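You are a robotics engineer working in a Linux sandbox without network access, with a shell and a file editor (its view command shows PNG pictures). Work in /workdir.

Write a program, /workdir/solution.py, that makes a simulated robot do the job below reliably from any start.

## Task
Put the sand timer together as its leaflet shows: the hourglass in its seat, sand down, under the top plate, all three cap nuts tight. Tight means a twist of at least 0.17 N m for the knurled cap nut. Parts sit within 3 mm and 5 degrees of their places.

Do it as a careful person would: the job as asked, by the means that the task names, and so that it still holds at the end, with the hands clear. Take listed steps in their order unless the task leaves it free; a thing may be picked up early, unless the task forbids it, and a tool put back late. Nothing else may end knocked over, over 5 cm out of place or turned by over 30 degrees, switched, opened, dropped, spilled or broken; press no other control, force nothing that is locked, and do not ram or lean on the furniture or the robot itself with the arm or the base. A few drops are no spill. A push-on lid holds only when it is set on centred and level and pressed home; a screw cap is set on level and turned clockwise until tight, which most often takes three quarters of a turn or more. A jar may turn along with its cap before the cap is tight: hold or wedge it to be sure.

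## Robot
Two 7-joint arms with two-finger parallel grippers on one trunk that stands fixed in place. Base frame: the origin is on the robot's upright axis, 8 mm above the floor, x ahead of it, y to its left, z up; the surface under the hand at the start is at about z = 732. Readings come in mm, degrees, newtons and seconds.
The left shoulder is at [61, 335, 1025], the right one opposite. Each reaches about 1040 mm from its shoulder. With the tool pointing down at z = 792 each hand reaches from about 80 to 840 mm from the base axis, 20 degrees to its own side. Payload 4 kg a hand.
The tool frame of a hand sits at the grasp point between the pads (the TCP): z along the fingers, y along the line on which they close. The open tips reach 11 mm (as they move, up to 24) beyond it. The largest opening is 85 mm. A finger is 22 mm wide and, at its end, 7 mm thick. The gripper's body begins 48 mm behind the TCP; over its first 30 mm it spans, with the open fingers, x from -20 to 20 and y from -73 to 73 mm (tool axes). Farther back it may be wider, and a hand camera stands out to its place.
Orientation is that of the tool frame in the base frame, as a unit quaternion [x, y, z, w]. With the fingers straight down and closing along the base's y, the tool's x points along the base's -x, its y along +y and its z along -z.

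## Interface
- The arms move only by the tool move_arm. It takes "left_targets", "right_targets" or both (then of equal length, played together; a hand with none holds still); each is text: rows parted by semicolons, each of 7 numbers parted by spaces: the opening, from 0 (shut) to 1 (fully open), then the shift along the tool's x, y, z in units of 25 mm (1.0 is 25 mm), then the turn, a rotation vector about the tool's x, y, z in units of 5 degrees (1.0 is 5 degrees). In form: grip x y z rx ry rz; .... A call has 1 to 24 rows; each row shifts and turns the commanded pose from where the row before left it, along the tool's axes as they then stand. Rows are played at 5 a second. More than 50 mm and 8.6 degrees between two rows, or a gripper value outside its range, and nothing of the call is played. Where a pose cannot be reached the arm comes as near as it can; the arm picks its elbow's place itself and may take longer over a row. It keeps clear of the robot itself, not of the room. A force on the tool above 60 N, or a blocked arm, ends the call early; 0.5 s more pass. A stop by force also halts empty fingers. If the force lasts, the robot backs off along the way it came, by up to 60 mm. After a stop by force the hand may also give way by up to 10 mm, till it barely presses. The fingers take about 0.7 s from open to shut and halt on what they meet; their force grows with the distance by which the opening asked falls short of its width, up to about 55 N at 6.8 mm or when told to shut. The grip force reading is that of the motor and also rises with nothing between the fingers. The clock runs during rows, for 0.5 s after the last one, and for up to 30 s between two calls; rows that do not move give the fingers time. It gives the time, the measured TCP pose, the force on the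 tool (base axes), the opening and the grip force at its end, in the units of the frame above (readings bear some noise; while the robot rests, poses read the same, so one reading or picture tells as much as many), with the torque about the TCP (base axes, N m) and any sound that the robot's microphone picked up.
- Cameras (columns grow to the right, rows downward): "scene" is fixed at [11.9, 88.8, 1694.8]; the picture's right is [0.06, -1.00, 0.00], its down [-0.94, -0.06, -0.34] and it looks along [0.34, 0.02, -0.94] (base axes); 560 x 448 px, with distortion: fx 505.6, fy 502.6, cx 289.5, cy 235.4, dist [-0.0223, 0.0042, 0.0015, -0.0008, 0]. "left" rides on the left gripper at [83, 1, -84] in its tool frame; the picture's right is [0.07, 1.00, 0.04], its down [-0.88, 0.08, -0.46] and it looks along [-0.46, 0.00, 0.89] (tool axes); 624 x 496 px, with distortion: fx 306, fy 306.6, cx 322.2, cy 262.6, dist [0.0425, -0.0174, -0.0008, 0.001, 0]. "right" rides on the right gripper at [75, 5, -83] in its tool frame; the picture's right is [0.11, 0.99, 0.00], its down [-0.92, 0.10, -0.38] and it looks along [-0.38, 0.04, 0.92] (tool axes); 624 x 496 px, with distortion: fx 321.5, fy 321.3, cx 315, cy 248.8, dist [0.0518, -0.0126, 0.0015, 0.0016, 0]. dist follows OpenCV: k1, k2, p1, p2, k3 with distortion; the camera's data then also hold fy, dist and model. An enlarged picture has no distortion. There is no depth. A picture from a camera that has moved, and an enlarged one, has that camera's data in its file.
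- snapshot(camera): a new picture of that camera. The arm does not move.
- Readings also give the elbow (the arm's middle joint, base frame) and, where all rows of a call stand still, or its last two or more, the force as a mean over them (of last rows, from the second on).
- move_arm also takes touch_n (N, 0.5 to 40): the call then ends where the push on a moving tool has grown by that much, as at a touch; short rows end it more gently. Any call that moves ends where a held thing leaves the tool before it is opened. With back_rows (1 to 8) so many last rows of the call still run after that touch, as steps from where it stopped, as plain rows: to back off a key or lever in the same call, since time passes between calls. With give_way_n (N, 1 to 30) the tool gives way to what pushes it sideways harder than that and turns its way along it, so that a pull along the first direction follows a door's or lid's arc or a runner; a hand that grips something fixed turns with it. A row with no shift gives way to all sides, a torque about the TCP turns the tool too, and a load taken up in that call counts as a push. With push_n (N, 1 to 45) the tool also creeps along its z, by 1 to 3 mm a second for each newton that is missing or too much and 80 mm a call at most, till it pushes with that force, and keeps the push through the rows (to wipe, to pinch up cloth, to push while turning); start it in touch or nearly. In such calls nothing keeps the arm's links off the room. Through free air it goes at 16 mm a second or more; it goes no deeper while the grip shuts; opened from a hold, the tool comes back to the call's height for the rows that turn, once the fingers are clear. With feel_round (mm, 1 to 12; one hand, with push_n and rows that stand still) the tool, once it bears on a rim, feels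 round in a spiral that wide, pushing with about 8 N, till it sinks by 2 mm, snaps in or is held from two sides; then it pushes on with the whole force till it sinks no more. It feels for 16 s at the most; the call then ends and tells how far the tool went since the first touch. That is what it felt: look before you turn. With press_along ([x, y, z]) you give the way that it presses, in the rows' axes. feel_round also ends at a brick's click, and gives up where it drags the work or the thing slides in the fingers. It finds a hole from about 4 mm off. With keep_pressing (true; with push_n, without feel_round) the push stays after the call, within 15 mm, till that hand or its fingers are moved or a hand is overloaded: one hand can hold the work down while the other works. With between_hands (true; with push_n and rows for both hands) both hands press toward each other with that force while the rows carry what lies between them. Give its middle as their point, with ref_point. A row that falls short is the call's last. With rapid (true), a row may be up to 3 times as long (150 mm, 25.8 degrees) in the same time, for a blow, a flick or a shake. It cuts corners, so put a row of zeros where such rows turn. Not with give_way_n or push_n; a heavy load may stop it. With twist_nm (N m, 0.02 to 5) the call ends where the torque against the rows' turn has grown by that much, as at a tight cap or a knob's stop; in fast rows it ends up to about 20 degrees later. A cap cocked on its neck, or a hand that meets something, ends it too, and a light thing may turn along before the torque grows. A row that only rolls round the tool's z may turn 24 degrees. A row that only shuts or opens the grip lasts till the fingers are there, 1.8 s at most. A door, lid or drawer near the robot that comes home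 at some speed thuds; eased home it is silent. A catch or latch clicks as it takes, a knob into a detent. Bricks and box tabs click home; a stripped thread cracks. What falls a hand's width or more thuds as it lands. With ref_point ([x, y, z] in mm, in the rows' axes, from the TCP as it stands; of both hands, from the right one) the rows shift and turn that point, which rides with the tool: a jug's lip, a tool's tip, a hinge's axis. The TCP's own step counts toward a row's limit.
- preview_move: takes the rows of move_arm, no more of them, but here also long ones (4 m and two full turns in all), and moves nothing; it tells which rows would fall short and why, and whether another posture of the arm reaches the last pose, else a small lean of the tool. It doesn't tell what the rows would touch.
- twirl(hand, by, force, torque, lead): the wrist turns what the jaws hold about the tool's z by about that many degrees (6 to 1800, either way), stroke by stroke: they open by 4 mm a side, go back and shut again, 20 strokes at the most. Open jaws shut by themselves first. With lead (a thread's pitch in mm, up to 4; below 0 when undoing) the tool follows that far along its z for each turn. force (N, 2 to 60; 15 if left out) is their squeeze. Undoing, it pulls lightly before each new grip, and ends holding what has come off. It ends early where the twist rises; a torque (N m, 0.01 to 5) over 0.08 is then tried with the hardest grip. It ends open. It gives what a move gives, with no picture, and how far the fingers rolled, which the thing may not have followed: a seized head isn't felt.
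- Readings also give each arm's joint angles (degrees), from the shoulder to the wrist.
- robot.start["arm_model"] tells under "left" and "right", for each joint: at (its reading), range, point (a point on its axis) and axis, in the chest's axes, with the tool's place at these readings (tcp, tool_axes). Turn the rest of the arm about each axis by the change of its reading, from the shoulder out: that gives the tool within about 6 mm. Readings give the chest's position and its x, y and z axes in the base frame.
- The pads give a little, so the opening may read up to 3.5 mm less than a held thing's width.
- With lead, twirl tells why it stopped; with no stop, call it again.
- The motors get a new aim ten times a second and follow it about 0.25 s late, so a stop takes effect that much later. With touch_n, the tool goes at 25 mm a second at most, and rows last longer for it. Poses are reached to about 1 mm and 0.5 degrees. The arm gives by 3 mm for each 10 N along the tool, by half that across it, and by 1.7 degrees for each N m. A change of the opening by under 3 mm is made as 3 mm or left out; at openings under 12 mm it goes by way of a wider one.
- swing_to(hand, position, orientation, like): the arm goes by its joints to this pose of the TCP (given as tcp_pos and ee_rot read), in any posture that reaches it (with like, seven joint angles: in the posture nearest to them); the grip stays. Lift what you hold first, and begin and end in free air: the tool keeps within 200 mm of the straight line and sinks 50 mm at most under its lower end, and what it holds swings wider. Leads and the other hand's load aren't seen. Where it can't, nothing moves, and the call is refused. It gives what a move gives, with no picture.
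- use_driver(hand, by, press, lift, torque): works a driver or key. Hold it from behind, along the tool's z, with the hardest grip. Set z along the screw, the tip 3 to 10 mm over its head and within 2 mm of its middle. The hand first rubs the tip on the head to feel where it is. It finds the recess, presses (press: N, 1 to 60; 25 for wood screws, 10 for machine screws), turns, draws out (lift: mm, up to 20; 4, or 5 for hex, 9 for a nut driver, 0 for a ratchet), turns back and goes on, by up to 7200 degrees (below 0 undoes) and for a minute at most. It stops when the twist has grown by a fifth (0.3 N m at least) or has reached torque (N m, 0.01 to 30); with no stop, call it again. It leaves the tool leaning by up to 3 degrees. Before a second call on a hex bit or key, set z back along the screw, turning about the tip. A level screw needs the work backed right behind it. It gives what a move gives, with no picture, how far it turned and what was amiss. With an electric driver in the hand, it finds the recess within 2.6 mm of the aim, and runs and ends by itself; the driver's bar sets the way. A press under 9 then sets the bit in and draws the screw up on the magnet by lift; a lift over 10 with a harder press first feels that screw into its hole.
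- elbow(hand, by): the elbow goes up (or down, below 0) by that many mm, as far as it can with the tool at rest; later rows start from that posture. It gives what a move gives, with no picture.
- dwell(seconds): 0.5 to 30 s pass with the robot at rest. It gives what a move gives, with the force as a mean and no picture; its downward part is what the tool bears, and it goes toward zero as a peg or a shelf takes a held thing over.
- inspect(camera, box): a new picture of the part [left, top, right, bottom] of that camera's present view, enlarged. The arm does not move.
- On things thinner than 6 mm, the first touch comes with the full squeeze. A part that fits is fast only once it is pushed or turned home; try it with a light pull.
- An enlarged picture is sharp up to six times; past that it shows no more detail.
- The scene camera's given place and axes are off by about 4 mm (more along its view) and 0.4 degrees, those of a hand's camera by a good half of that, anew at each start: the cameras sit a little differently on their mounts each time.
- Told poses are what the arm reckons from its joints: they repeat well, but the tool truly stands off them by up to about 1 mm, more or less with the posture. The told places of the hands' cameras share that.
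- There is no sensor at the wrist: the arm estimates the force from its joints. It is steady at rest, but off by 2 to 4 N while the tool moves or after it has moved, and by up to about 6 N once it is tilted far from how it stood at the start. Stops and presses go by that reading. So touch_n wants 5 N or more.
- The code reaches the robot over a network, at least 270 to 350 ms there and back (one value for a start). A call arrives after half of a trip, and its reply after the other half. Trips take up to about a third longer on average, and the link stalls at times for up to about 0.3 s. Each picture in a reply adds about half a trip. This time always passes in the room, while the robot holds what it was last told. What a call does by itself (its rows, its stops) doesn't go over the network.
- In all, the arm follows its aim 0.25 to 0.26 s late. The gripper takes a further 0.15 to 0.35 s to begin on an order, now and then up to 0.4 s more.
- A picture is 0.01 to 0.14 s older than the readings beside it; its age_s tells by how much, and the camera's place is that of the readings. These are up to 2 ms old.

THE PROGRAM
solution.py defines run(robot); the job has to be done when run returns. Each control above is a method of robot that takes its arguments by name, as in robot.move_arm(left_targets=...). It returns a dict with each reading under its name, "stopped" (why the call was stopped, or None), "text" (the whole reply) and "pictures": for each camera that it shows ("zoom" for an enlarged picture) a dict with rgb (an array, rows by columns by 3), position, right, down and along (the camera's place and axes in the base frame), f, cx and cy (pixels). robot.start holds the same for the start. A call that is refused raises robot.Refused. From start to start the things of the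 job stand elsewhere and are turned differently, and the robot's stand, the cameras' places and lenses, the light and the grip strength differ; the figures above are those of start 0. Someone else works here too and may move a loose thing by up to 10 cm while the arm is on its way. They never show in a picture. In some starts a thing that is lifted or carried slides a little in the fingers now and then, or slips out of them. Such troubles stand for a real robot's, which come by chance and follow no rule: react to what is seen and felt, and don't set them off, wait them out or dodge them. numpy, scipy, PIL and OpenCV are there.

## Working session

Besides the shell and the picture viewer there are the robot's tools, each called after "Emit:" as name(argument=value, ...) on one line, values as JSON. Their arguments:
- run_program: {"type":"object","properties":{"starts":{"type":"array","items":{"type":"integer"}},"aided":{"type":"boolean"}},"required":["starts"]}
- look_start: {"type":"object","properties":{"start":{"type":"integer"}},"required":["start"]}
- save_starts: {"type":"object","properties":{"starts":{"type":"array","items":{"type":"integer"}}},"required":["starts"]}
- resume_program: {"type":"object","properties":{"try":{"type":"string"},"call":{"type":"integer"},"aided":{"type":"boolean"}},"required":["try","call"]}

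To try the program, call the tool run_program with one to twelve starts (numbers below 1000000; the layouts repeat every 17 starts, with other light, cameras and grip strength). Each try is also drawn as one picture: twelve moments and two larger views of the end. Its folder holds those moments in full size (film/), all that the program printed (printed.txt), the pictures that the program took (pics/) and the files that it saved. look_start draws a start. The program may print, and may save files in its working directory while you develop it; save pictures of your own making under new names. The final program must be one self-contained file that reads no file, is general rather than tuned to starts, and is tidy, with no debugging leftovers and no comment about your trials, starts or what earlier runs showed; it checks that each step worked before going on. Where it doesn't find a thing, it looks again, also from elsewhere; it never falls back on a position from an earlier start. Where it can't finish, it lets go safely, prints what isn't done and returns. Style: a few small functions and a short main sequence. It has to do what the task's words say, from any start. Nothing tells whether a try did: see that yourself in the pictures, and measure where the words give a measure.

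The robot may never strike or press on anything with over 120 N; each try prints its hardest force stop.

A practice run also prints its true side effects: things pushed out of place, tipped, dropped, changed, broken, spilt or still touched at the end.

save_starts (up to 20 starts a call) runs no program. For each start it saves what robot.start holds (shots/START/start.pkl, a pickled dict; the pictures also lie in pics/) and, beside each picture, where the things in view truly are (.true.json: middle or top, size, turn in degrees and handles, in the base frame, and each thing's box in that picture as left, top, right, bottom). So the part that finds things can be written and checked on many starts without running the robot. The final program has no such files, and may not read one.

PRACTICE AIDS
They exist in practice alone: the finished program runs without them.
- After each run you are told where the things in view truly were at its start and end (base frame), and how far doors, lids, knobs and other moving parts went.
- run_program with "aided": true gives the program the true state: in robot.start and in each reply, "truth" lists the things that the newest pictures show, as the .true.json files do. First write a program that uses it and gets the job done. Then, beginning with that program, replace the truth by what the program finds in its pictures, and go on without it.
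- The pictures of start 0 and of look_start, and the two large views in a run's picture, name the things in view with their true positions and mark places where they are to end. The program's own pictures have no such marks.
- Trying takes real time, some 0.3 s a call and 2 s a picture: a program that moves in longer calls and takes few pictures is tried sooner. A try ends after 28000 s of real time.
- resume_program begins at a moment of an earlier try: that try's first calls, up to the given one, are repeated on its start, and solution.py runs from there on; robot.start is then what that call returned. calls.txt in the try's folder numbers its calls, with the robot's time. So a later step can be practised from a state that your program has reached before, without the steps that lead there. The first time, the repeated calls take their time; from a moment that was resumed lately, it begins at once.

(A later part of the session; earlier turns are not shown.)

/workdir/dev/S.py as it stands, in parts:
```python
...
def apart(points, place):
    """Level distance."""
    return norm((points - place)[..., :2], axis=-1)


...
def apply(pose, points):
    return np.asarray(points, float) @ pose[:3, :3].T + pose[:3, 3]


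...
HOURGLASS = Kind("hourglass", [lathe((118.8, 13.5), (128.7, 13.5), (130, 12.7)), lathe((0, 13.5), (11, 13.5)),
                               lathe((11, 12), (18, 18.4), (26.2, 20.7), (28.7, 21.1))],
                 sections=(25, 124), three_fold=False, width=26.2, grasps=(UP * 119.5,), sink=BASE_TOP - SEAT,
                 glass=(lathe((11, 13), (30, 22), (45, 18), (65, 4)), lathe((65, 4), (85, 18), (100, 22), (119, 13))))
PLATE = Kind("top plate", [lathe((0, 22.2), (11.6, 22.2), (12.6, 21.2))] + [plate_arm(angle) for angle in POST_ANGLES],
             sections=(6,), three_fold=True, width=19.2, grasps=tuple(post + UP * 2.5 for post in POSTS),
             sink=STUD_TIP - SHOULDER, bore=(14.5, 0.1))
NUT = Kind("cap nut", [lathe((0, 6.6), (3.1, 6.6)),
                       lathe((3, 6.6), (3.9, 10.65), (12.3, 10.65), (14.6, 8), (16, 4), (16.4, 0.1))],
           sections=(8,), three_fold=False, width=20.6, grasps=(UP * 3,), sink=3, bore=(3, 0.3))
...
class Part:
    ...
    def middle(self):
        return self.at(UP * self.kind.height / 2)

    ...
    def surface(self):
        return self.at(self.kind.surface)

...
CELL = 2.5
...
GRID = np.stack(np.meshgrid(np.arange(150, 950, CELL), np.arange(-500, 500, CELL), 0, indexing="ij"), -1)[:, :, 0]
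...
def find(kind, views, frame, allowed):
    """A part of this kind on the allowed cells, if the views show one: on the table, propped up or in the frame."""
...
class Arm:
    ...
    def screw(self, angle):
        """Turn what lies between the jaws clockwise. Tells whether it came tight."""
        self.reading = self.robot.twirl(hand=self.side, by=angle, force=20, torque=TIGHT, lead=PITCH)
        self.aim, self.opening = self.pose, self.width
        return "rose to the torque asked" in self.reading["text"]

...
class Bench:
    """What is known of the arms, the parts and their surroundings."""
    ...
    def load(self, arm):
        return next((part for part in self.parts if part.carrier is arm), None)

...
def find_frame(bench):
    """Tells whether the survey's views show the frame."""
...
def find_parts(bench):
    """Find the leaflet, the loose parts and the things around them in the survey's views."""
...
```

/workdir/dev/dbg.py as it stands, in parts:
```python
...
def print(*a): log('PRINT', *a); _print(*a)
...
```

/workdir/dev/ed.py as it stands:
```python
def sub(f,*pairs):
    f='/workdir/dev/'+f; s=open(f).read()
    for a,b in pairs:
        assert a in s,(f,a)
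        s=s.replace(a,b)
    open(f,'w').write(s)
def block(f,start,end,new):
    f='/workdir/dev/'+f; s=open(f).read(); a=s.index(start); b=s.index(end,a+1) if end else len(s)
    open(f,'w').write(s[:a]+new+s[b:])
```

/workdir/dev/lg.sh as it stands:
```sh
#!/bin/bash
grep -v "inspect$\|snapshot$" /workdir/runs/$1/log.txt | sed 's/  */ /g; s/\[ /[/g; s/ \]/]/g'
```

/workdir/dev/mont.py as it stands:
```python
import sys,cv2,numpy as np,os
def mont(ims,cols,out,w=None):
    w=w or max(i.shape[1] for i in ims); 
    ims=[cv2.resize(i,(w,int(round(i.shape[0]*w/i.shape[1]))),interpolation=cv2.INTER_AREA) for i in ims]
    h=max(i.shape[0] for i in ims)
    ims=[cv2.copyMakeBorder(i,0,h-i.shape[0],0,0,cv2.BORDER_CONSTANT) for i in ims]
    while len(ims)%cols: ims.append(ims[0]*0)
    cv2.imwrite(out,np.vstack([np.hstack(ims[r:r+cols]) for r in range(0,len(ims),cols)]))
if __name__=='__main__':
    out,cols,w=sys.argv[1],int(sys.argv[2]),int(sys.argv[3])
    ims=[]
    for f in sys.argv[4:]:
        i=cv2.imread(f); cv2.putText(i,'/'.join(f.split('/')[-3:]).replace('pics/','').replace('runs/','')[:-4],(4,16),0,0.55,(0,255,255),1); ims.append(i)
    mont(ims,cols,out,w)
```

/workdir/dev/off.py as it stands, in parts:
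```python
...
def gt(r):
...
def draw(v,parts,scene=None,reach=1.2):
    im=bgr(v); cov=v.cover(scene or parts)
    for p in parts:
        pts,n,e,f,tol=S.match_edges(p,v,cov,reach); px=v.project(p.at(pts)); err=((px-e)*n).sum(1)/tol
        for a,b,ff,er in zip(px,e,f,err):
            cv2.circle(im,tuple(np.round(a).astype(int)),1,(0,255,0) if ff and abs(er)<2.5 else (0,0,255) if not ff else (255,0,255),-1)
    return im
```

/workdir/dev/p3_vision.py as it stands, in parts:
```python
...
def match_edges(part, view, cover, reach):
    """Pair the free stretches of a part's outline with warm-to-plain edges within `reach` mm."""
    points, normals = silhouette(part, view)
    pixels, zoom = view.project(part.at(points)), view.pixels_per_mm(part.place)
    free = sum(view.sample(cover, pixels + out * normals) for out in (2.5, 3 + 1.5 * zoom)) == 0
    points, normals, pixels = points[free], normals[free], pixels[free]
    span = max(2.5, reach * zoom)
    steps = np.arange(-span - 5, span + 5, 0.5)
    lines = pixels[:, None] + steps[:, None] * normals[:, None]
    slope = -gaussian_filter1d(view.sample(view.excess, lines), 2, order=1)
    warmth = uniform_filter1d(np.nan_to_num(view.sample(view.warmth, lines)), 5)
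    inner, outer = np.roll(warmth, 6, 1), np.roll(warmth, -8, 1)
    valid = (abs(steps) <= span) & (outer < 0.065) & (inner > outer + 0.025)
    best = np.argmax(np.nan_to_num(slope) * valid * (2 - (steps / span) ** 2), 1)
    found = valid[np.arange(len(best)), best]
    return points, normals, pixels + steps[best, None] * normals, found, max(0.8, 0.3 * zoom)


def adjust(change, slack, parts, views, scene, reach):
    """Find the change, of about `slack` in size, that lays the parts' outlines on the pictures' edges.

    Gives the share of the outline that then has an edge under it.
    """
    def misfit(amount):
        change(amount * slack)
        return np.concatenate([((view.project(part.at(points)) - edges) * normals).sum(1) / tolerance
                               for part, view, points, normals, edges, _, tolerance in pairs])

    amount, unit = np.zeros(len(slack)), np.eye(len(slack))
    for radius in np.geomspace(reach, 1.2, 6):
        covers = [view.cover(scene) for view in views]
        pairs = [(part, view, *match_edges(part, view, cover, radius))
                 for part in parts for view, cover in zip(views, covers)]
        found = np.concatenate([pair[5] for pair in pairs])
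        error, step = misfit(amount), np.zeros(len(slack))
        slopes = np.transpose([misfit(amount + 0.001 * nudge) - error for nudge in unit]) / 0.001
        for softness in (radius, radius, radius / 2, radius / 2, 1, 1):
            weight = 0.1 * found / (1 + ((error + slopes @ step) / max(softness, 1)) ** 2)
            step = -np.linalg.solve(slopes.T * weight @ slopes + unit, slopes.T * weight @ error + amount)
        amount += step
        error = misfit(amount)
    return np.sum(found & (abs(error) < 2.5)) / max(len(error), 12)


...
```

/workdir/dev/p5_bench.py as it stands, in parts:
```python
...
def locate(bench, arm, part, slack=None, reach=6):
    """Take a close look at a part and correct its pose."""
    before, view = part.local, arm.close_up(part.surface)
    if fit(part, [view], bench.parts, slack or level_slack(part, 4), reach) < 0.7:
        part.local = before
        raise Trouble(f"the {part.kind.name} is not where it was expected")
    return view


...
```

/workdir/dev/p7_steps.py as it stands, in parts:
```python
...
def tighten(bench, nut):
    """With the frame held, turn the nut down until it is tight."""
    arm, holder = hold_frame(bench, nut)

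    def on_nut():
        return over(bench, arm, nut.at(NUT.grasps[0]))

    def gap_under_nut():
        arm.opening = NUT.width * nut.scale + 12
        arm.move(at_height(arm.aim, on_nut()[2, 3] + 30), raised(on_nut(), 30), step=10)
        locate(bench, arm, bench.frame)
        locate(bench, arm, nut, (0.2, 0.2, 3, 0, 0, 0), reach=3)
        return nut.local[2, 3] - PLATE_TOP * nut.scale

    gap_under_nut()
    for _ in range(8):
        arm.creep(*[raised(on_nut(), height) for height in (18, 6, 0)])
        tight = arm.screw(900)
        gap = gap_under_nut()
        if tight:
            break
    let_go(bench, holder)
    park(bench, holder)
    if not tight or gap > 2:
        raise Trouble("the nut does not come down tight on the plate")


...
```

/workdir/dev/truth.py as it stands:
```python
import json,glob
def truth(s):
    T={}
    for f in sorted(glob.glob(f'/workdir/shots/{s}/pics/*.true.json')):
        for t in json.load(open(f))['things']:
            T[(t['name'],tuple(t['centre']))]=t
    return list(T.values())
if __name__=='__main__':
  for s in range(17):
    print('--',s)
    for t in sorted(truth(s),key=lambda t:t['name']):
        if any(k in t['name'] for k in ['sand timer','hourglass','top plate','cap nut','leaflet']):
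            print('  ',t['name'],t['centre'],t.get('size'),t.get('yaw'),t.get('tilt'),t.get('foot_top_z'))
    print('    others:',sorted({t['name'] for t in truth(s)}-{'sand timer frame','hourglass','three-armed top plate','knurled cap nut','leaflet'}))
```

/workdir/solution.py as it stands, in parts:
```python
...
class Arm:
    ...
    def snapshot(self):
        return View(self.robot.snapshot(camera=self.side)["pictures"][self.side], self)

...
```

```bash
cd /workdir; head -3 runs/023_start38/calls.txt | cut -c1-200; grep -n twirl runs/023_start38/calls.txt | cut -c1-200; dev/lg.sh 023_start38 | sed -n '/^350 /,/^388 /p' | cut -c1-200; dev/lg.sh 023_start38 | sed -n '/^1150 /,/^1162 /p' | cut -c1-200; python3 - <<'E'
import pickle
rec=pickle.load(open('/workdir/runs/023_start38/rec.pkl','rb'))
for i in (380,1160): print(rec[i][1], rec[i][2]['text'])
print(rec[382][2].get('truth'))
E
```

```text
1 1.0 s move_arm
2 1.4 s preview_move
3 7.2 s move_arm
432:432 956.0 s twirl
440:440 1033.3 s twirl
448:448 1063.5 s twirl
561:561 1348.6 s twirl
568:568 1424.6 s twirl
576:576 1455.3 s twirl
1184:1184 2763.8 s twirl
1192:1192 2839.1 s twirl
1200:1200 2869.8 s twirl
1228:1228 2936.5 s twirl
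1252:1252 2996.3 s twirl
1276:1276 3057.0 s twirl
350 tighten>hold_frame>plan_hold>reaches preview_move every row is in reach
351 tighten>hold_frame l t868 [545.7, -120.2, 985.9] h-107.6 l65.2 F [-2.7, 0.6, 0.9] w 26.5 0.0 q7 102.5 ez 1232.9
 FIT frame 1 q1.00 d [0.28 0.02 0.] [0. 0. -0.] at [476.93 -210.49 738.7] 2.6 s1.082
353 tighten>hold_frame>creep l t874 [546.7, -123.1, 867.6] h-107.7 l65.1 F [-1.8, 1.0, 1.2] w 26.5 0.1 q7 111.1 ez 1157.1
354 tighten>hold_frame>creep l t875 [545.7, -127.8, 861.4] h-107.6 l65.0 F [-1.6, 1.4, 0.9] w 26.5 0.1 q7 111.4 ez 1151.8
 ERR [-0.12 -0.48 -0.49] [-0.3 0.03 -0.14]
355 tighten>hold_frame>creep l t878 [533.4, -162.5, 843.8] h-107.2 l65.2 F [-1.7, 1.5, 1.0] w 26.5 0.1 q7 111.8 ez 1138.0
 ERR [-0.52 0.87 0.29] [0.03 0.17 -0.31]
356 tighten>hold_frame>creep l t881 [523.4, -197.6, 828.0] h-107.3 l64.7 F [-2.2, 1.3, 0.9] w 26.5 0.0 q7 112.9 ez 1128.1
 ERR [0.58 -0.08 0.03] [0.24 -0.27 0.17]
357 tighten>hold_frame>jaws l t883 [522.9, -197.5, 828.2] h-107.5 l64.9 F [-3.6, 1.3, 1.5] w 10.1 46.6 q7 112.7 ez 1128.1
358 tighten>gap_under_nut r t884 [453.8, -174.8, 963.9] h21.8 l0.1 F [0.3, 0.2, 1.0] w 33.2 0.0 q7 -18.7 ez 1404.1
 FIT frame 1 q0.80 d [0.82 0.21 0.] [0. 0. -0.56] at [477.74 -210.24 738.7] 2.0 s1.082
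 FIT cap nut 1 q1.00 d [-0. -0.05 0.28] [0. 0. -0.] at [-21.65 37.52 169.04] -159.2 s1.082
361 tighten>creep r t887 [455.3, -174.0, 951.9] h21.8 l0.1 F [-0.6, -0.4, 0.3] w 33.2 0.1 q7 -19.4 ez 1399.8
 ERR [0.3 0.65 0.58] [0.09 0.13 0.14]
362 tighten>creep r t889 [454.3, -173.2, 940.7] h22.3 l-0.2 F [-0.2, -0.5, 0.5] w 33.2 0.1 q7 -20.0 ez 1397.1
 ERR [-0.33 -0.47 -0.22] [-0.2 -0.16 -0.33]
363 tighten>creep r t891 [455.1, -173.6, 934.4] h21.8 l0.1 F [0.2, 1.3, 0.2] w 33.2 0.1 q7 -20.4 ez 1395.9
 ERR [0.27 0.2 0.08] [0.09 0.13 0.14]
364 tighten>screw r t956 [456.4, -172.5, 932.2] h-158.0 l-0.9 F [-0.2, -0.4, -0.5] w 34.0 0.1 q7 -151.9 ez 1388.9 fingers rolled: 900.0 strokes: 6
365 tighten>gap_under_nut r t962 [454.4, -173.6, 965.1] h6.0 l-0.5 F [-0.6, -0.5, 0.2] w 34.0 0.0 q7 -8.5 ez 1418.1
366 tighten>gap_under_nut r t963 [454.8, -173.9, 964.8] h22.1 l0.0 F [0.4, -0.4, -0.1] w 34.0 0.1 q7 6.4 ez 1418.9
 FIT frame 1 q0.83 d [3.65 1.04 0.] [0. 0. -0.14] at [481.35 -209.08 738.7] 1.9 s1.082
 FIT cap nut 1 q1.00 d [-0. -0.14 -0.21] [0. 0. -0.] at [-21.69 37.65 168.83] -159.3 s1.082
369 tighten>creep r t966 [458.5, -172.1, 951.9] h22.1 l-0.1 F [0.3, 0.6, 0.1] w 34.0 0.1 q7 6.5 ez 1415.0
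 ERR [0.09 -0.03 0.37] [0.13 -0.09 -0.23]
370 tighten>creep r t968 [457.9, -172.0, 940.8] h21.7 l0.0 F [-0.6, 0.5, 0.4] w 34.0 0.0 q7 5.6 ez 1413.0
 ERR [-0.43 -0.35 -0.53] [-0.47 0.03 0.24]
371 tighten>creep r t969 [458.7, -172.7, 933.9] h21.7 l-0.4 F [-0.3, 1.1, 0.3] w 34.0 0.2 q7 6.3 ez 1411.0
 ERR [0.05 0.6 0.37] [-0.16 -0.38 0.24]
372 tighten>screw r t1033 [457.3, -171.4, 932.9] h-158.4 l0.3 F [-0.9, 0.4, -0.7] w 34.0 0.1 q7 -152.1 ez 1384.9 fingers rolled: 900.0 strokes: 6
373 tighten>gap_under_nut r t1039 [458.6, -172.5, 964.0] h5.8 l-0.3 F [0.7, 0.3, 1.0] w 34.0 0.1 q7 -8.7 ez 1417.1
374 tighten>gap_under_nut r t1040 [458.4, -172.1, 963.5] h22.3 l-0.4 F [0.9, 0.7, -0.3] w 34.0 0.0 q7 6.0 ez 1417.0
 FIT frame 1 q0.71 d [-0.9 0.68 0.] [0. 0. -1.57] at [480.43 -208.42 738.7] 0.3 s1.082
 FIT cap nut 1 q0.97 d [-0.01 -0.11 -2.18] [0. 0. -0.] at [-21.71 37.75 166.65] -160.9 s1.082
377 tighten>creep r t1043 [458.8, -171.3, 950.0] h22.0 l0.1 F [-0.7, -0.6, 0.6] w 34.0 0.1 q7 6.3 ez 1415.0
 ERR [0.09 0.58 0.09] [0.34 0.07 0.07]
378 tighten>creep r t1045 [458.6, -170.1, 938.2] h22.0 l0.0 F [-0.1, 1.6, 0.5] w 34.0 0.2 q7 5.6 ez 1413.1
 ERR [0.35 -0.61 -0.11] [-0.36 0.05 0.07]
379 tighten>creep r t1046 [458.6, -170.9, 931.8] h22.0 l0.1 F [-0.2, 0.1, 0.2] w 34.0 0.1 q7 6.3 ez 1410.7
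 ERR [0.05 0.13 0.29] [0.09 0.13 0.07]
380 tighten>screw r t1064 [456.9, -170.1, 931.8] h-88.9 l-0.2 F [-0.1, 1.0, 0.0] w 33.2 0.0 q7 -93.3 ez 1402.8 fingers rolled: 161.0 strokes: 3 stopped: the twist at the wrist rose to the torque asked
381 tighten>gap_under_nut r t1068 [458.4, -170.5, 962.5] h21.8 l-0.1 F [0.1, -0.4, -1.2] w 33.2 0.0 q7 4.3 ez 1417.1
 FIT frame 1 q0.74 d [-1.31 0.56 0.] [0. 0. -1.29] at [479.12 -207.88 738.7] -1.0 s1.082
 FIT cap nut 1 q1.00 d [-0.01 0.05 -1.07] [0. 0. -0.] at [-21.69 37.71 165.58] -162.2 s1.082
384 tighten>let_go>jaws l t1072 [522.9, -198.4, 827.5] h-107.2 l64.9 F [-2.7, 0.4, 0.5] w 21.2 0.0 q7 112.7 ez 1127.2
385 tighten>let_go l t1075 [547.5, -120.1, 866.0] h-107.1 l64.7 F [-1.7, 0.9, 0.8] w 21.2 0.1 q7 111.9 ez 1160.0
386 tighten>park l t1077 [547.5, -119.8, 985.1] h-107.2 l64.6 F [-2.5, 0.0, 0.9] w 21.2 0.1 q7 101.6 ez 1233.9
387 tighten>park>reaches preview_move every row is in reach
388 tighten>park l t1083 [381.3, 520.5, 1079.8] h60.0 l-0.4 F [-1.4, -0.1, -0.3] w 21.2 0.0 q7 -30.8 ez 1439.9
1150 hold_frame>creep l t2908 [555.4, -125.4, 868.0] h-111.3 l64.9 F [-0.9, 1.8, 0.4] w 26.0 0.0 q7 111.3 ez 1152.0
1151 hold_frame>creep l t2910 [553.8, -129.2, 861.2] h-111.3 l64.9 F [-0.8, 2.2, 0.5] w 26.0 0.0 q7 111.7 ez 1146.8
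 ERR [-0.07 0.13 0.09] [-0.05 -0.1 0.06]
1152 hold_frame>creep l t2912 [540.6, -163.7, 844.6] h-111.1 l64.9 F [-1.0, 2.0, 0.5] w 26.0 0.1 q7 111.9 ez 1135.0
 ERR [0.5 -0.07 0.58] [0.17 -0.11 0.02]
1153 hold_frame>creep l t2915 [527.8, -196.0, 827.0] h-111.3 l64.9 F [-1.6, 2.5, 0.6] w 26.0 0.1 q7 112.0 ez 1120.1
 ERR [-0.77 0.16 -0.5] [-0.05 -0.1 0.06]
1154 hold_frame>jaws l t2917 [527.3, -195.5, 827.2] h-111.4 l65.4 F [-3.3, 3.3, 1.1] w 10.1 46.8 q7 112.3 ez 1117.9
BEFORE [([480.0, -207.0, 824.0], 149.0), ([523.0, -208.0, 911.0], -112.0), ([458.0, -244.0, 911.0], -175.0), ([460.0, -169.0, 911.0], 135.0)]
1156 creep r t2920 [460.0, -168.8, 961.1] h22.5 l0.1 F [1.3, 0.0, -0.1] w 34.0 0.1 q7 -2.4 ez 1416.0
 ERR [0.61 0.4 -0.07] [-0.13 0.09 -0.19]
1157 creep r t2921 [459.1, -168.5, 949.2] h22.3 l-0.1 F [1.5, 0.1, 0.8] w 34.0 0.1 q7 -2.5 ez 1414.3
 ERR [-0.11 -0.22 -0.17] [0.02 -0.11 0.04]
1158 creep r t2923 [459.0, -168.5, 936.9] h22.3 l-0.1 F [1.5, -0.3, -0.2] w 34.0 0.2 q7 -2.7 ez 1412.0
 ERR [-0.21 -0.26 0.13] [0.02 -0.11 0.04]
1159 creep r t2924 [459.8, -168.7, 931.5] h22.3 l-0.1 F [1.6, -0.5, 0.3] w 34.0 0.0 q7 -2.7 ez 1410.0
 ERR [0.46 0.23 -0.47] [0.02 -0.11 0.04]
1160 r t2936 [460.2, -168.3, 931.7] h8.7 l-0.1 F [1.5, -0.1, -0.6] w 34.0 0.1 q7 -14.8 ez 1409.9 fingers rolled: 11.0 strokes: 2 stopped: the twist at the wrist rose to the torque asked for
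1161 r t2938 [459.2, -169.1, 990.9] h22.3 l0.2 F [0.9, -0.1, -0.9] w 34.0 0.1 q7 -2.1 ez 1421.0
AFTER [([481.0, -207.0, 824.0], 149.0), ([524.0, -208.0, 911.0], -112.0), ([458.0, -244.0, 911.0], -175.0), ([460.0, -169.0, 911.0], 115.0)]
1163 let_go>jaws l t2941 [527.9, -195.8, 827.1] h-111.3 l65.4 F [-1.5, 2.1, 0.8] w 21.2 0.1 q7 112.3 ez 1118.1
1164 let_go l t2944 [557.5, -119.7, 864.6] h-111.2 l65.4 F [-0.6, 1.2, 1.3] w 21.2 0.0 q7 111.5 ez 1145.9
1165 park l t2946 [557.2, -119.3, 984.9] h-111.3 l64.8 F [-1.3, 2.6, 0.6] w 21.2 0.1 q7 101.3 ez 1218.9
1166 park>reaches preview_move every row is in reach
1167 park l t2952 [379.4, 520.1, 1082.2] h60.1 l0.0 F [0.8, 1.1, -0.2] w 21.2 0.0 q7 -30.6 ez 1441.1
1168 park>swing l t2954 [379.6, 520.0, 1080.3] h59.9 l0.1 F [0.2, 1.4, 0.2] w 21.2 0.1 q7 -28.3 ez 1440.8
1169 hold_frame>travel r t2956 [457.8, -243.5, 983.9] h12.6 l0.0 F [1.7, 0.1, -0.8] w 34.0 0.0 q7 -0.1 ez 1426.9
 FIT frame 1 q0.95 d [1.29 -0.02 0.] [0. 0. -0.59] at [481.43 -206.88 738.7] -1.9 s1.082
1171 hold_frame>plan_hold>reaches preview_move every row is in reach
1172 hold_frame l t2962 [416.2, -86.4, 983.5] h-61.8 l64.8 F [-2.1, 1.8, 0.0] w 26.0 0.1 q7 -39.1 ez 1374.9
 FIT frame 1 q0.95 d [-0.04 0.04 0.] [0. 0. 0.01] at [481.39 -206.84 738.7] -1.8 s1.082
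1174 hold_frame>creep l t2968 [419.6, -89.7, 868.2] h-61.8 l65.2 F [-1.7, 2.0, 1.7] w 26.0 0.1 q7 -30.3 ez 1256.0
1175 hold_frame>creep l t2970 [421.6, -94.5, 861.0] h-61.9 l65.2 F [-1.7, 1.6, 0.6] w 26.0 0.1 q7 -30.6 ez 1249.0
 ERR [-0.17 -0.26 0.34] [0.04 0.23 0.19]
1176 hold_frame>creep l t2972 [438.3, -126.7, 844.4] h-61.8 l65.2 F [-1.8, 1.9, 0.8] w 26.0 0.0 q7 -33.3 ez 1233.1
 ERR [0.11 0.2 0.23] [0.17 0.21 0.16]
1177 hold_frame>creep l t2975 [454.9, -158.1, 827.0] h-61.8 l64.7 F [-1.0, 1.7, 0.2] w 26.0 0.1 q7 -35.1 ez 1222.1
 ERR [-0.65 0.38 -0.23] [0.02 -0.31 -0.03]
1178 hold_frame>jaws l t2977 [455.4, -158.8, 827.4] h-62.0 l64.7 F [-2.5, 1.2, 0.2] w 10.1 46.5 q7 -35.2 ez 1223.1
BEFORE [([481.0, -206.0, 824.0], 148.0), ([524.0, -208.0, 911.0], -113.0), ([458.0, -243.0, 911.0], -176.0), ([461.0, -168.0, 911.0], 115.0)]
1180 creep r t2980 [458.3, -243.9, 960.4] h12.7 l0.2 F [1.6, 1.6, 1.6] w 34.0 0.1 q7 -0.7 ez 1424.1
 ERR [-0.38 0.33 -0.35] [-0.25 0.2 -0.08]
1181 creep r t2982 [458.9, -243.2, 947.8] h12.6 l-0.3 F [1.8, 0.0, 0.6] w 34.0 0.2 q7 -0.9 ez 1420.9
 ERR [0.35 -0.22 0.25] [-0.2 -0.25 0.04]
1182 creep r t2983 [458.3, -243.9, 935.9] h12.6 l0.1 F [1.8, 0.0, 0.8] w 34.0 0.1 q7 -0.4 ez 1419.1
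 ERR [-0.38 0.33 0.15] [0.22 0.14 0.04]
1183 creep r t2985 [459.2, -243.0, 930.1] h12.7 l-0.3 F [0.5, 0.9, 1.0] w 34.0 0.1 q7 -1.0 ez 1417.0
 ERR [0.69 -0.35 -0.05] [-0.2 -0.25 -0.08]
1184 r t2996 [459.6, -242.7, 930.4] h12.6 l-0.2 F [1.0, -0.8, 0.2] w 34.4 0.1 q7 -0.9 ez 1417.0 fingers rolled: 0.0 strokes: 2 stopped: the twist at the wrist rose to the torque asked for
1185 r t2998 [458.7, -243.5, 990.3] h12.5 l-0.1 F [1.0, 1.1, -0.5] w 34.4 0.0 q7 -0.5 ez 1428.2
AFTER [([482.0, -206.0, 824.0], 148.0), ([525.0, -208.0, 911.0], -113.0), ([459.0, -243.0, 911.0], -180.0), ([461.0, -168.0, 911.0], 115.0)]
1187 let_go>jaws l t3001 [455.9, -158.6, 827.4] h-61.8 l64.7 F [-1.6, 1.4, -0.2] w 21.2 0.0 q7 -35.2 ez 1221.7
1188 let_go l t3004 [416.9, -86.4, 865.4] h-61.7 l64.8 F [-1.8, 2.1, 0.2] w 21.2 0.0 q7 -30.3 ez 1255.1
1189 park l t3006 [417.5, -85.7, 983.0] h-61.9 l64.8 F [-2.0, 1.7, 1.4] w 21.2 0.0 q7 -39.4 ez 1373.8
1190 park>reaches preview_move every row is in reach
1191 park l t3011 [379.6, 520.7, 1079.1] h59.8 l0.1 F [0.8, 1.1, 0.5] w 21.2 0.1 q7 -30.0 ez 1441.1
1192 park>swing l t3013 [380.4, 519.7, 1080.1] h59.7 l0.1 F [0.7, 0.5, 0.8] w 21.2 0.1 q7 -28.1 ez 1440.9
1193 hold_frame>travel r t3016 [524.6, -208.1, 983.9] h88.1 l-0.0 F [1.7, 0.1, 0.3] w 34.4 0.1 q7 65.6 ez 1398.0
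 FIT frame 1 q1.00 d [0.69 0.46 0.] [0. 0. -0.59] at [482.1 -206.4 738.7] -2.4 s1.082
1195 hold_frame>plan_hold>reaches preview_move every row is in reach
1196 hold_frame l t3023 [418.8, -85.9, 983.3] h-62.3 l64.8 F [-1.1, 2.9, 1.2] w 26.0 0.2 q7 -39.5 ez 1371.9
 FIT frame 1 q1.00 d [-0.03 0.04 0.] [0. 0. 0.02] at [482.07 -206.35 738.7] -2.4 s1.082
1198 hold_frame>creep l t3029 [420.8, -88.9, 863.1] h-62.6 l65.0 F [-2.1, 1.7, 0.8] w 26.0 0.1 q7 -30.6 ez 1249.9
1199 hold_frame>creep l t3030 [422.9, -93.2, 860.9] h-62.6 l65.0 F [-2.4, 2.0, 1.2] w 26.0 0.1 q7 -31.0 ez 1248.1
 ERR [-0.44 0.08 -0.] [-0.13 -0.03 0.05]
1200 hold_frame>creep l t3033 [439.8, -125.5, 844.1] h-62.6 l65.0 F [-2.3, 2.1, 0.1] w 26.0 0.0 q7 -33.9 ez 1232.0
 ERR [-0.26 0.05 0.14] [-0.13 -0.03 0.05]
1201 hold_frame>creep l t3036 [456.6, -157.6, 826.5] h-62.6 l65.0 F [-2.0, 2.1, 1.4] w 26.0 0.0 q7 -35.7 ez 1217.9
 ERR [-0.9 0.01 0.41] [-0.13 -0.03 0.05]
1202 hold_frame>jaws l t3038 [456.2, -157.6, 826.8] h-62.6 l65.0 F [-3.2, 1.7, 1.5] w 10.1 46.6 q7 -35.7 ez 1217.9
BEFORE [([482.0, -206.0, 824.0], 147.0), ([525.0, -208.0, 911.0], -113.0), ([459.0, -242.0, 911.0], 179.0), ([462.0, -168.0, 911.0], 114.0)]
1204 creep r t3041 [524.4, -208.5, 959.0] h87.7 l0.1 F [0.6, 0.3, 0.3] w 34.4 0.1 q7 64.9 ez 1394.3
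 ERR [-0.4 -0.59 0.47] [0.08 0.08 -0.09]
1205 creep r t3042 [525.3, -207.7, 947.8] h87.2 l-0.2 F [1.0, 0.3, 0.2] w 34.4 0.1 q7 63.8 ez 1392.0
 ERR [0.44 0.28 -0.33] [-0.33 -0.16 0.39]
1206 creep r t3044 [525.0, -208.9, 934.6] h87.8 l-0.0 F [1.6, 0.3, -0.1] w 34.4 0.1 q7 64.4 ez 1388.1
 ERR [-0.77 0.03 0.87] [0.16 -0. -0.17]
1207 creep r t3045 [524.3, -208.0, 929.8] h87.8 l-0.0 F [1.3, 0.5, 0.8] w 34.4 0.1 q7 64.2 ez 1387.0
 ERR [0.1 -0.71 -0.33] [0.16 -0. -0.17]
1208 r t3057 [524.8, -207.2, 930.3] h87.2 l0.2 F [0.7, 0.9, 1.2] w 34.4 0.2 q7 63.7 ez 1387.0 fingers rolled: 0.0 strokes: 2 stopped: the twist at the wrist rose to the torque asked for
1209 r t3059 [525.1, -207.8, 989.4] h87.6 l0.0 F [1.1, -0.8, -0.5] w 34.4 0.0 q7 65.2 ez 1399.1
AFTER [([482.0, -206.0, 824.0], 148.0), ([525.0, -208.0, 911.0], -115.0), ([459.0, -242.0, 911.0], 180.0), ([462.0, -167.0, 911.0], 115.0)]
1211 let_go>jaws l t3062 [456.2, -157.5, 826.7] h-62.4 l64.9 F [-1.4, 2.0, 0.7] w 21.2 0.1 q7 -35.7 ez 1218.0
1212 let_go l t3065 [418.4, -85.1, 864.7] h-62.3 l65.0 F [-1.6, 1.3, 0.7] w 21.2 0.0 q7 -30.7 ez 1249.9
1213 park l t3066 [418.7, -84.9, 982.9] h-62.3 l65.1 F [-1.7, 0.9, 0.6] w 21.2 0.0 q7 -40.0 ez 1369.0
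1214 park>reaches preview_move every row is in reach
1215 park l t3072 [378.5, 519.2, 1078.7] h60.2 l-0.0 F [-0.3, 0.5, 0.2] w 21.2 0.1 q7 -29.4 ez 1441.0
1216 park>swing l t3074 [380.5, 520.3, 1079.8] h60.1 l0.1 F [0.3, 0.6, 0.7] w 21.2 0.0 q7 -28.1 ez 1440.8
1217 withdraw>make_safe>let_go>jaws r t3076 [525.1, -208.0, 989.7] h87.6 l0.0 F [0.8, 0.8, -0.5] w 45.1 0.0 q7 65.2 ez 1399.1
1218 withdraw>make_safe>let_go r t3077 [525.1, -208.0, 989.7] h87.6 l0.0 F [0.8, 0.8, -0.4] w 45.1 0.0 q7 65.2 ez 1399.1
1219 withdraw>make_safe>let_go>jaws l t3078 [380.4, 520.2, 1079.8] h60.1 l0.2 F [0.0, 0.8, 0.9] w 31.9 0.2 q7 -28.2 ez 1441.1
1220 withdraw>make_safe>let_go l t3080 [380.4, 520.2, 1079.8] h60.1 l0.2 F [0.2, 0.8, 0.8] w 31.9 0.1 q7 -28.2 ez 1441.1
1221 withdraw>park r t3080 [525.1, -208.0, 989.7] h87.6 l0.0 F [0.7, 0.8, -0.5] w 45.1 0.1 q7 65.2 ez 1399.1
1222 withdraw>park>reaches preview_move every row is in reach
1223 withdraw>park r t3086 [379.5, -519.7, 1081.8] h-60.3 l0.1 F [1.4, 0.9, 0.9] w 45.1 0.0 q7 -26.7 ez 1440.9
1224 withdraw>park>swing r t3087 [380.2, -520.0, 1079.5] h-60.0 l0.3 F [1.3, 0.5, -0.2] w 45.1 0.1 q7 -28.2 ez 1441.2
PRINT The sand timer is assembled.
real 3318.541687488556 cpu 91.206400637
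{'hand': 'right', 'by': 900, 'force': 20, 'torque': 0.25, 'lead': 0.8} t: 1063.5
left_tcp_pos: [523.8, -197.5, 828.3]
left_ee_rot: [-0.5, 0.68, -0.319, -0.431]
left_wrist_force: [1.0, -0.6, 2.6]
left_mean force: [0.25, -0.42, 3.05]
left_ft_torque: [0.1, -0.13, 0.26]
left_gripper_width: 10.1
left_grip_force: 46.5
left_joint angles: [5.7, 76.5, -45.2, 67.9, -31.4, 43.7, 112.6]
left_elbow: [467.1, 297.0, 1127.1]
right_tcp_pos: [456.9, -170.1, 931.8]
right_ee_rot: [0.714, -0.7, -0.002, 0.0]
right_wrist_force: [-0.1, 1.0, 0.0]
right_mean force: [-0.41, 0.71, 0.08]
right_ft_torque: [-0.13, -0.02, 0.0]
right_gripper_width: 33.2
right_grip_force: 0.0
right_joint angles: [47.2, 25.4, 36.4, 100.9, -17.4, 59.5, -93.3]
right_elbow: [190.0, -199.0, 1402.8]
chest position: [0.1, -0.0, 1024.8]
chest axes: [[1.0, 0.0, 0.0], [0.0, 1.0, 0.0], [0.0, 0.0, 1.0]]
fingers rolled: 161.0
strokes: 3
stopped: the twist at the wrist rose to the torque asked for
{'hand': 'right', 'by': 90, 'force': 20, 'torque': 0.17, 'lead': 0.8} t: 2936.5
left_tcp_pos: [527.9, -195.9, 827.1]
left_ee_rot: [-0.475, 0.695, -0.305, -0.446]
left_wrist_force: [-1.9, 1.7, 0.7]
left_mean force: [-2.39, 2.19, 1.09]
left_ft_torque: [0.07, -0.1, 0.27]
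left_gripper_width: 10.1
left_grip_force: 46.7
left_joint angles: [7.8, 77.8, -42.6, 61.2, -31.0, 52.0, 112.3]
left_elbow: [467.9, 281.2, 1117.8]
right_tcp_pos: [460.2, -168.3, 931.7]
right_ee_rot: [0.997, 0.076, -0.001, 0.0]
right_wrist_force: [1.5, -0.1, -0.6]
right_mean force: [1.73, -0.34, -0.23]
right_ft_torque: [-0.15, 0.34, 0.01]
right_gripper_width: 34.0
right_grip_force: 0.1
right_joint angles: [19.0, 23.6, -3.8, 99.1, 1.7, 57.5, -14.8]
right_elbow: [221.1, -280.0, 1409.9]
chest position: [0.1, -0.0, 1024.8]
chest axes: [[1.0, 0.0, 0.0], [0.0, 1.0, 0.0], [0.0, 0.0, 1.0]]
fingers rolled: 11.0
strokes: 2
stopped: the twist at the wrist rose to the torque asked for
[{'name': 'sand timer frame', 'centre': [479.0, -208.0, 824.0], 'size': [116.0, 116.0, 172.0], 'yaw': 150.0, 'tilt': 0, 'foot_top_z': [738.0, 911.0]}, {'name': 'hourglass', 'centre': [478.0, -208.0, 822.0], 'size': [48.0, 48.0, 141.0], 'yaw': 119.0, 'tilt': 0, 'foot_top_z': [752.0, 893.0]}, {'name': 'three-armed top plate', 'centre': [488.0, -208.0, 895.0], 'size': [103.0, 89.0, 14.0], 'yaw': -91.0, 'tilt': 0, 'foot_top_z': [888.0, 902.0]}, {'name': 'knurled cap nut', 'centre': [444.0, -87.0, 747.0], 'size': [23.0, 23.0, 18.0], 'yaw': 44.0, 'tilt': 0, 'foot_top_z': [738.0, 756.0]}, {'name': 'knurled cap nut', 'centre': [609.0, -261.0, 747.0], 'size': [23.0, 23.0, 18.0], 'yaw': 57.0, 'tilt': 0, 'foot_top_z': [738.0, 756.0]}, {'name': 'knurled cap nut', 'centre': [457.0, -170.0, 911.0], 'size': [23.0, 23.0, 18.0], 'yaw': 136.0, 'tilt': 0, 'foot_top_z': [902.0, 920.0]}, {'name': 'yellow video plug', 'centre': [537.0, -407.0, 744.0], 'size': [21.0, 12.0, 49.0], 'yaw': -84.0, 'tilt': 90, 'foot_top_z': [738.0, 750.0]}, {'name': 'leaflet', 'centre': [740.0, -61.0, 871.0], 'size': [420.0, 193.0, 265.0], 'yaw': -84.0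, 'tilt': 0, 'foot_top_z': [738.0, 1003.0]}, {'name': 'yellow video lead', 'centre': [423.0, -455.0, 741.0], 'corners': [[359.0, -494.0, 740.0], [522.0, -480.0, 744.0], [515.0, -409.0, 744.0], [364.0, -421.0, 740.0]], 'top_z': 744.0}, {'name': 'yellow video plug', 'centre': [545.0, -478.0, 744.0], 'size': [21.0, 12.0, 49.0], 'yaw': -84.0, 'tilt': 90, 'foot_top_z': [738.0, 750.0]}, {'name': 'white sound plug', 'centre': [531.0, -539.0, 743.0], 'size': [12.0, 10.0, 54.0], 'yaw': -34.0, 'tilt': 90, 'foot_top_z': [738.0, 749.0]}]
```

```bash
cd /workdir; cat > dev/ramp.py <<'E'
def run(robot):
    side = 'right'
    def show(tag, r):
        tr = robot.snapshot(camera=side)['truth']; p = r[side + '_tcp_pos']
        nut = min((t for t in tr if 'nut' in t['name']), key=lambda t: abs(t['centre'][0] - p[0]) + abs(t['centre'][1] - p[1]))
        fr = [t for t in tr if 'frame' in t['name']][0]
        print(tag, r[side + '_joint angles'][6], r[side + '_ft_torque'][2], r[side + '_wrist_force'], 'nut', nut['yaw'], 'frame', fr['yaw'])
    show('open', robot.move_arm(**{side + '_targets': '0.39 0 0 0 0 0 0'}))
    show('shut', robot.move_arm(**{side + '_targets': '0 0 0 0 0 0 0; 0 0 0 0 0 0 0; 0 0 0 0 0 0 0'}))
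    for i in range(22):
        show(i, robot.move_arm(**{side + '_targets': '0 0 0 0 0 0 0.2; 0 0 0 0 0 0 0.2; 0 0 0 0 0 0 0.2'}))
E
cp dev/ramp.py solution.py
```

```text
(no output)
```

Emit:
resume_program(try="023_start38", call=448, aided=true)

```text
start 38: the program ran to its end; ended at 1119 s after 48 calls; force stops 0; side effects: st frame is still touched; st nut2 is still touched; picture: runs/024_start38/film.png
truly, at the start (base frame, mm): sand timer frame middle [476.0, -211.0, 824.0], turned 153.0 degrees; hourglass middle [369.0, -284.0, 809.0], turned -80.0 degrees; three-armed top plate middle [521.0, 99.0, 745.0], turned -140.0 degrees; knurled cap nut middle [444.0, -87.0, 747.0], turned 44.0 degrees; knurled cap nut middle [559.0, -56.0, 747.0], turned -23.0 degrees; knurled cap nut middle [493.0, -33.0, 747.0], turned -49.0 degrees; demo reel box middle [379.0, 251.0, 746.0], turned -38.0 degrees; business card box middle [510.0, 289.0, 746.0], turned 54.0 degrees; yellow video plug middle [537.0, -407.0, 744.0], turned -84.0 degrees; yellow video lead middle [423.0, -455.0, 741.0]; yellow video plug middle [545.0, -478.0, 744.0], turned -84.0 degrees; leaflet middle [740.0, -61.0, 871.0], turned -84.0 degrees; white sound plug middle [531.0, -539.0, 743.0], turned -34.0 degrees; red mailer right inner wall middle [368.0, 417.0, 740.0], turned to 0.0 degrees (shut 90.0, open 0.0)
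truly, at the end (base frame, mm): sand timer frame middle [475.0, -207.0, 824.0], turned 145.0 degrees; hourglass middle [413.0, -163.0, 809.0], turned -109.0 degrees; three-armed top plate middle [485.0, -209.0, 895.0], turned -95.0 degrees; knurled cap nut middle [444.0, -87.0, 747.0], turned 44.0 degrees; knurled cap nut middle [709.0, -307.0, 747.0], turned 7.0 degrees; knurled cap nut middle [457.0, -168.0, 911.0], turned 116.0 degrees; yellow video plug middle [537.0, -407.0, 744.0], turned -84.0 degrees; leaflet middle [740.0, -61.0, 871.0], turned -84.0 degrees; yellow video lead middle [423.0, -455.0, 741.0]; yellow video plug middle [545.0, -478.0, 744.0], turned -84.0 degrees; white sound plug middle [531.0, -539.0, 743.0], turned -34.0 degrees
truly, parts that move: red mailer right inner wall turns from 90 (shut) to 0 (open) degrees: 0 at the start, 0 to 0 on the way, 0 at the end; red mailer right outer wall turns from 90 (shut) to 0 (open) degrees: -0 at the start, -0 to -0 on the way, -0 at the end; red mailer right back ear turns from 90 (shut) to 0 (open) degrees: 0 at the start, 0 to 0 on the way, 0 at the end; red mailer right wall top turns from 90 (shut) to 0 (open) degrees: 0 at the start, 0 to 0 on the way, 0 at the end; red mailer back wall turns from 90 (shut) to 0 (open) degrees: -0 at the start, -0 to -0 on the way, -0 at the end; red mailer right front ear turns from 90 (shut) to 0 (open) degrees: -0 at the start, -0 to -0 on the way, -0 at the end; red mailer right lid wing turns from 90 (shut) to 0 (open) degrees: 0 at the start, 0 to 0 on the way, 0 at the end; red mailer front wall turns from 90 (shut) to 0 (open) degrees: 0 at the start, 0 to 0 on the way, 0 at the end
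open -98.6 -0.05 [-1.1, 0.1, 0.2] nut 131.0 frame 152.0
shut -98.6 -0.06 [-0.3, -0.7, 0.2] nut 131.0 frame 152.0
0 -100.8 0.41 [1.5, 0.5, -1.0] nut 130.0 frame 150.0
1 -103.3 0.54 [1.4, -0.7, -0.5] nut 128.0 frame 150.0
2 -105.5 0.57 [0.5, 0.6, 0.4] nut 126.0 frame 150.0
3 -108.4 0.5 [0.5, 2.6, -0.3] nut 124.0 frame 149.0
4 -110.9 0.56 [1.7, 1.2, 0.1] nut 124.0 frame 149.0
5 -113.7 0.5 [0.6, 0.6, 0.0] nut 123.0 frame 149.0
6 -116.2 0.41 [-0.1, 0.1, 0.6] nut 123.0 frame 149.0
7 -118.7 0.39 [0.5, 0.7, 0.3] nut 123.0 frame 149.0
8 -121.2 0.3 [0.6, 1.5, 0.3] nut 123.0 frame 149.0
9 -124.0 0.45 [0.0, 0.0, 0.9] nut 122.0 frame 149.0
10 -126.6 0.24 [0.5, 0.4, 0.0] nut 122.0 frame 149.0
11 -129.3 0.27 [0.5, -1.3, 0.0] nut 122.0 frame 149.0
12 -131.6 0.46 [0.2, -0.5, 0.7] nut 122.0 frame 149.0
13 -133.9 0.47 [0.1, 0.8, -0.7] nut 121.0 frame 149.0
14 -136.4 0.68 [0.5, 2.1, 0.1] nut 120.0 frame 147.0
15 -139.0 0.46 [-1.7, 2.7, 0.0] nut 118.0 frame 147.0
16 -141.5 0.55 [0.4, 4.4, -0.9] nut 117.0 frame 146.0
17 -144.0 0.52 [-1.3, 5.3, 1.6] nut 117.0 frame 145.0
18 -146.8 0.41 [0.0, 4.9, 0.9] nut 116.0 frame 145.0
19 -149.3 0.46 [0.9, 3.1, -0.1] nut 116.0 frame 145.0
20 -152.1 0.31 [-1.3, 4.8, 0.3] nut 116.0 frame 145.0
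21 -154.5 0.15 [-1.1, 5.2, -0.5] nut 116.0 frame 145.0
```

```bash
cd /workdir/dev && cp p3_vision.py /tmp/p3_old.py && python3 - <<'E'
from ed import *
sub('p3_vision.py',
('''    """Pair the free stretches of a part's outline with warm-to-plain edges within `reach` mm."""''',
 '''    """Pair the free stretches of a part's outline with warm-to-plain edges within `reach` mm.

    A missing edge counts for little where something warm lies behind the part.
    """'''),
('''    return points, normals, pixels + steps[best, None] * normals, found, max(0.8, 0.3 * zoom)''',
 '''    counts = np.where(found | (warmth[:, abs(steps - 1) < 3].min(1) < 0.065), 1, 0.3)
    return points, normals, pixels + steps[best, None] * normals, max(0.8, 0.3 * zoom), found, counts'''),
('''for part, view, points, normals, edges, _, tolerance in pairs])''','''for part, view, points, normals, edges, tolerance, *_ in pairs])'''),
('''        found = np.concatenate([pair[5] for pair in pairs])''','''        found, counts = np.hstack([pair[-2:] for pair in pairs])'''),
('''    return np.sum(found & (abs(error) < 2.5)) / max(len(error), 12)''','''    return found @ (abs(error) < 2.5) / max(counts.sum(), 12)'''))
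sub('off.py',('pts,n,e,f,tol=','pts,n,e,tol,f,_='))
sub('p7_steps.py',('tight = arm.screw(900)','tight = arm.screw(900) and arm.screw(90)'))
sub('p5_bench.py',('reach) < 0.7:','reach) < 0.6:'))
E
cat t18.py; cat t19.py | head -40
```

```text
from off import *
from S import *
import time
for r in sys.argv[1:]:
    arms,V=load(r); V=[v for v in V if v.kind=='snapshot']
    groups=[[V[0]]]
    for v in V[1:]:
        if len(groups[-1])<8: groups[-1].append(v)
        else: groups.append([v])
    b=Bench(arms['left'].robot); b.arms=[arms['left'],arms['right']]
    for g in groups[1:5]:
        b.views=g; t=time.time(); ok=find_frame(b); find_parts(b); b.measured=True
        print(r,g[0].call,ok,'%.1fs'%(time.time()-t),*[(p.kind.name[:3],p.foot.round(),p.pose[:3,2]) if p not in b.missing else 'MISSING' for p in b.parts[1:2]])
from off import *
from S import *
import re
ims=[]
for s in (36,37,39,40,41,42,43,44,45,46,50):
    run='020_start%d'%s; L=open('/workdir/runs/'+run+'/log.txt').read()
    c=int(re.findall(r'(\d+) put_hourglass>mount>let_go',L)[-1])
    arms,V=load(run); v=min([v for v in V if v.call>c],key=lambda v:v.call)
    ims.append(bgr(v)); ims.append(cv2.applyColorMap((v.excess*255).clip(0,255).astype(np.uint8),cv2.COLORMAP_JET))
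mont(ims,6,'/tmp/a.png',208)
```

```bash
cd /workdir/dev && cat > t20.py <<'E'
from off import *
from S import *
import time
f0=S.fit; Q=[]
def fit(part,*a,**k):
    q=f0(part,*a,**k); Q.append((q,part)); return q
S.fit=fit
for r in sys.argv[1:]:
    arms,V=load(r); V=[v for v in V if v.kind=='snapshot'][:8]
    b=Bench(arms['left'].robot); b.arms=[arms['left'],arms['right']]
    b.views=V; t=time.time(); ok=find_frame(b); find_parts(b)
    G=gt(r); errs=[]
    for p,k in ((b.frame,'frame'),(b.hourglass,'hourglass'),(b.plate,'plate')):
        if k in G: errs.append(apart(p.place,G[k][0]))
    if G['nut']: errs+=[min(apart(p.place,c) for c in G['nut']) for p in b.nuts]
    depth, along, _ = np.moveaxis(apply(inv(b.leaflet), GRID), -1, 0)
    allowed=(abs(along)>215)|(depth<0); out=[]
    for p in b.parts[1:]: allowed &= KDTree(p.surface[:, :2]).query(GRID[..., :2], distance_upper_bound=8)[0] > 8
    for kind in (HOURGLASS,PLATE,NUT):
        Q.clear(); f=find(kind,V,b.frame,allowed)
        c=[(q,p) for q,p in Q if apart(GRID[allowed], p.middle).min()<CELL]
        q,p=max(c,key=lambda x:x[0]); out.append('%s %.2f %s%s'%(kind.name[:3],q,p.middle[:2].round(),' FOUND' if f else ''))
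    print(r,ok,len(b.missing),'err',np.round(errs,1),*out,flush=True)
E
(python3 t20.py 020_start{36,37,38,39,40,41} 017_start{34,35} > /tmp/o1 2>&1 &); python3 t20.py 020_start{42,43,44,45,46,50} 019_start{1,3} > /tmp/o2 2>&1; sleep 20; cat /tmp/o1 /tmp/o2; ls ../runs | grep "^01[4-7]"
```

```text
020_start36 True 0 err [0.3 0.4 0.4 0.7 0.6 0.5] hou 0.60 [601.  28.] top 1.00 [506. 128.] FOUND cap 0.88 [ 475. -393.] FOUND
020_start37 True 0 err [2.9 1.9 2.7 2.9 2.4 1.9] hou 0.70 [ 404. -176.] top 1.00 [500. 134.] FOUND cap 0.87 [ 480. -395.] FOUND
020_start38 True 0 err [0.3 0.9 0.4 1.1 1.2 0.7] hou 0.64 [ 371. -335.] top 1.00 [516. 105.] FOUND cap 0.90 [ 540. -407.] FOUND
020_start39 True 0 err [0.5 1.2 0.7 0.7 0.8 0.5] hou 0.54 [ 516. -400.] top 1.00 [444. -37.] FOUND cap 0.87 [ 422. -501.] FOUND
020_start40 True 0 err [] hou 0.67 [494.  96.] top 0.99 [493. 216.] FOUND cap 0.81 [417. 480.]
020_start41 True 0 err [1.4 1.7 0.4 2.5 1.6 2. ] hou 0.81 [ 366. -238.] top 1.00 [396.  69.] FOUND cap 0.92 [ 493. -366.] FOUND
017_start34 True 0 err [1.4 1.7 2.6 1.2 1.5 1.9] hou 0.69 [ 404. -160.] top 0.98 [326. 316.] FOUND cap 0.88 [ 497. -235.] FOUND
017_start35 True 0 err [0.1 0.8 0.6 0.5 0.7 0.6] hou 0.86 [582. -66.] FOUND top 1.00 [399.  50.] FOUND cap 0.85 [ 620. -433.]
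020_start42 True 0 err [1.4 1.9 1.6 1.1 2.2 1.9] hou 0.59 [333. -33.] top 1.00 [418. 202.] FOUND cap 0.93 [ 525. -332.] FOUND
020_start43 True 0 err [2.  1.6 1.4 2.  1.4 1.1] hou 0.75 [ 397. -110.] top 1.00 [480. 117.] FOUND cap 0.88 [ 479. -410.] FOUND
020_start44 True 0 err [1.4 1.1 0.8 1.1 1.3 1.7] hou 0.83 [406. -61.] top 0.99 [ 345. -120.] FOUND cap 0.90 [ 443. -366.] FOUND
020_start45 True 0 err [2.9 1.9 2.8 2.8 3.6 3.5] hou 0.65 [382. 265.] top 1.00 [477.  79.] FOUND cap 0.90 [ 492. -257.] FOUND
020_start46 True 0 err [2.3 2.2 0.9 2.4 3.2 1.9] hou 0.73 [508.  13.] top 1.00 [365. 165.] FOUND cap 0.89 [ 558. -389.] FOUND
020_start50 True 0 err [1.1 1.1 0.8 1.7 1.1 1.3] hou 0.66 [ 375. -230.] top 1.00 [432. 139.] FOUND cap 0.90 [ 404. -445.] FOUND
019_start1 True 0 err [0.7 0.7 0.9 1.4 0.7 1.1] hou 0.62 [636. -31.] top 1.00 [400.  49.] FOUND cap 0.88 [ 620. -435.] FOUND
019_start3 True 0 err [1.1 0.5 1.  0.8 0.7 1.5] hou 0.74 [ 404. -174.] top 1.00 [499. 135.] FOUND cap 0.88 [ 491. -388.] FOUND
014_start18
014_start19
014_start21
014_start22
014_start24
014_start25
014_start26
014_start28
014_start30
014_start31
014_start32
014_start33
015_start0
015_start1
015_start3
016_start3
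016_start34
016_start35
016_start47
016_start49
017_start3
017_start34
017_start35
```

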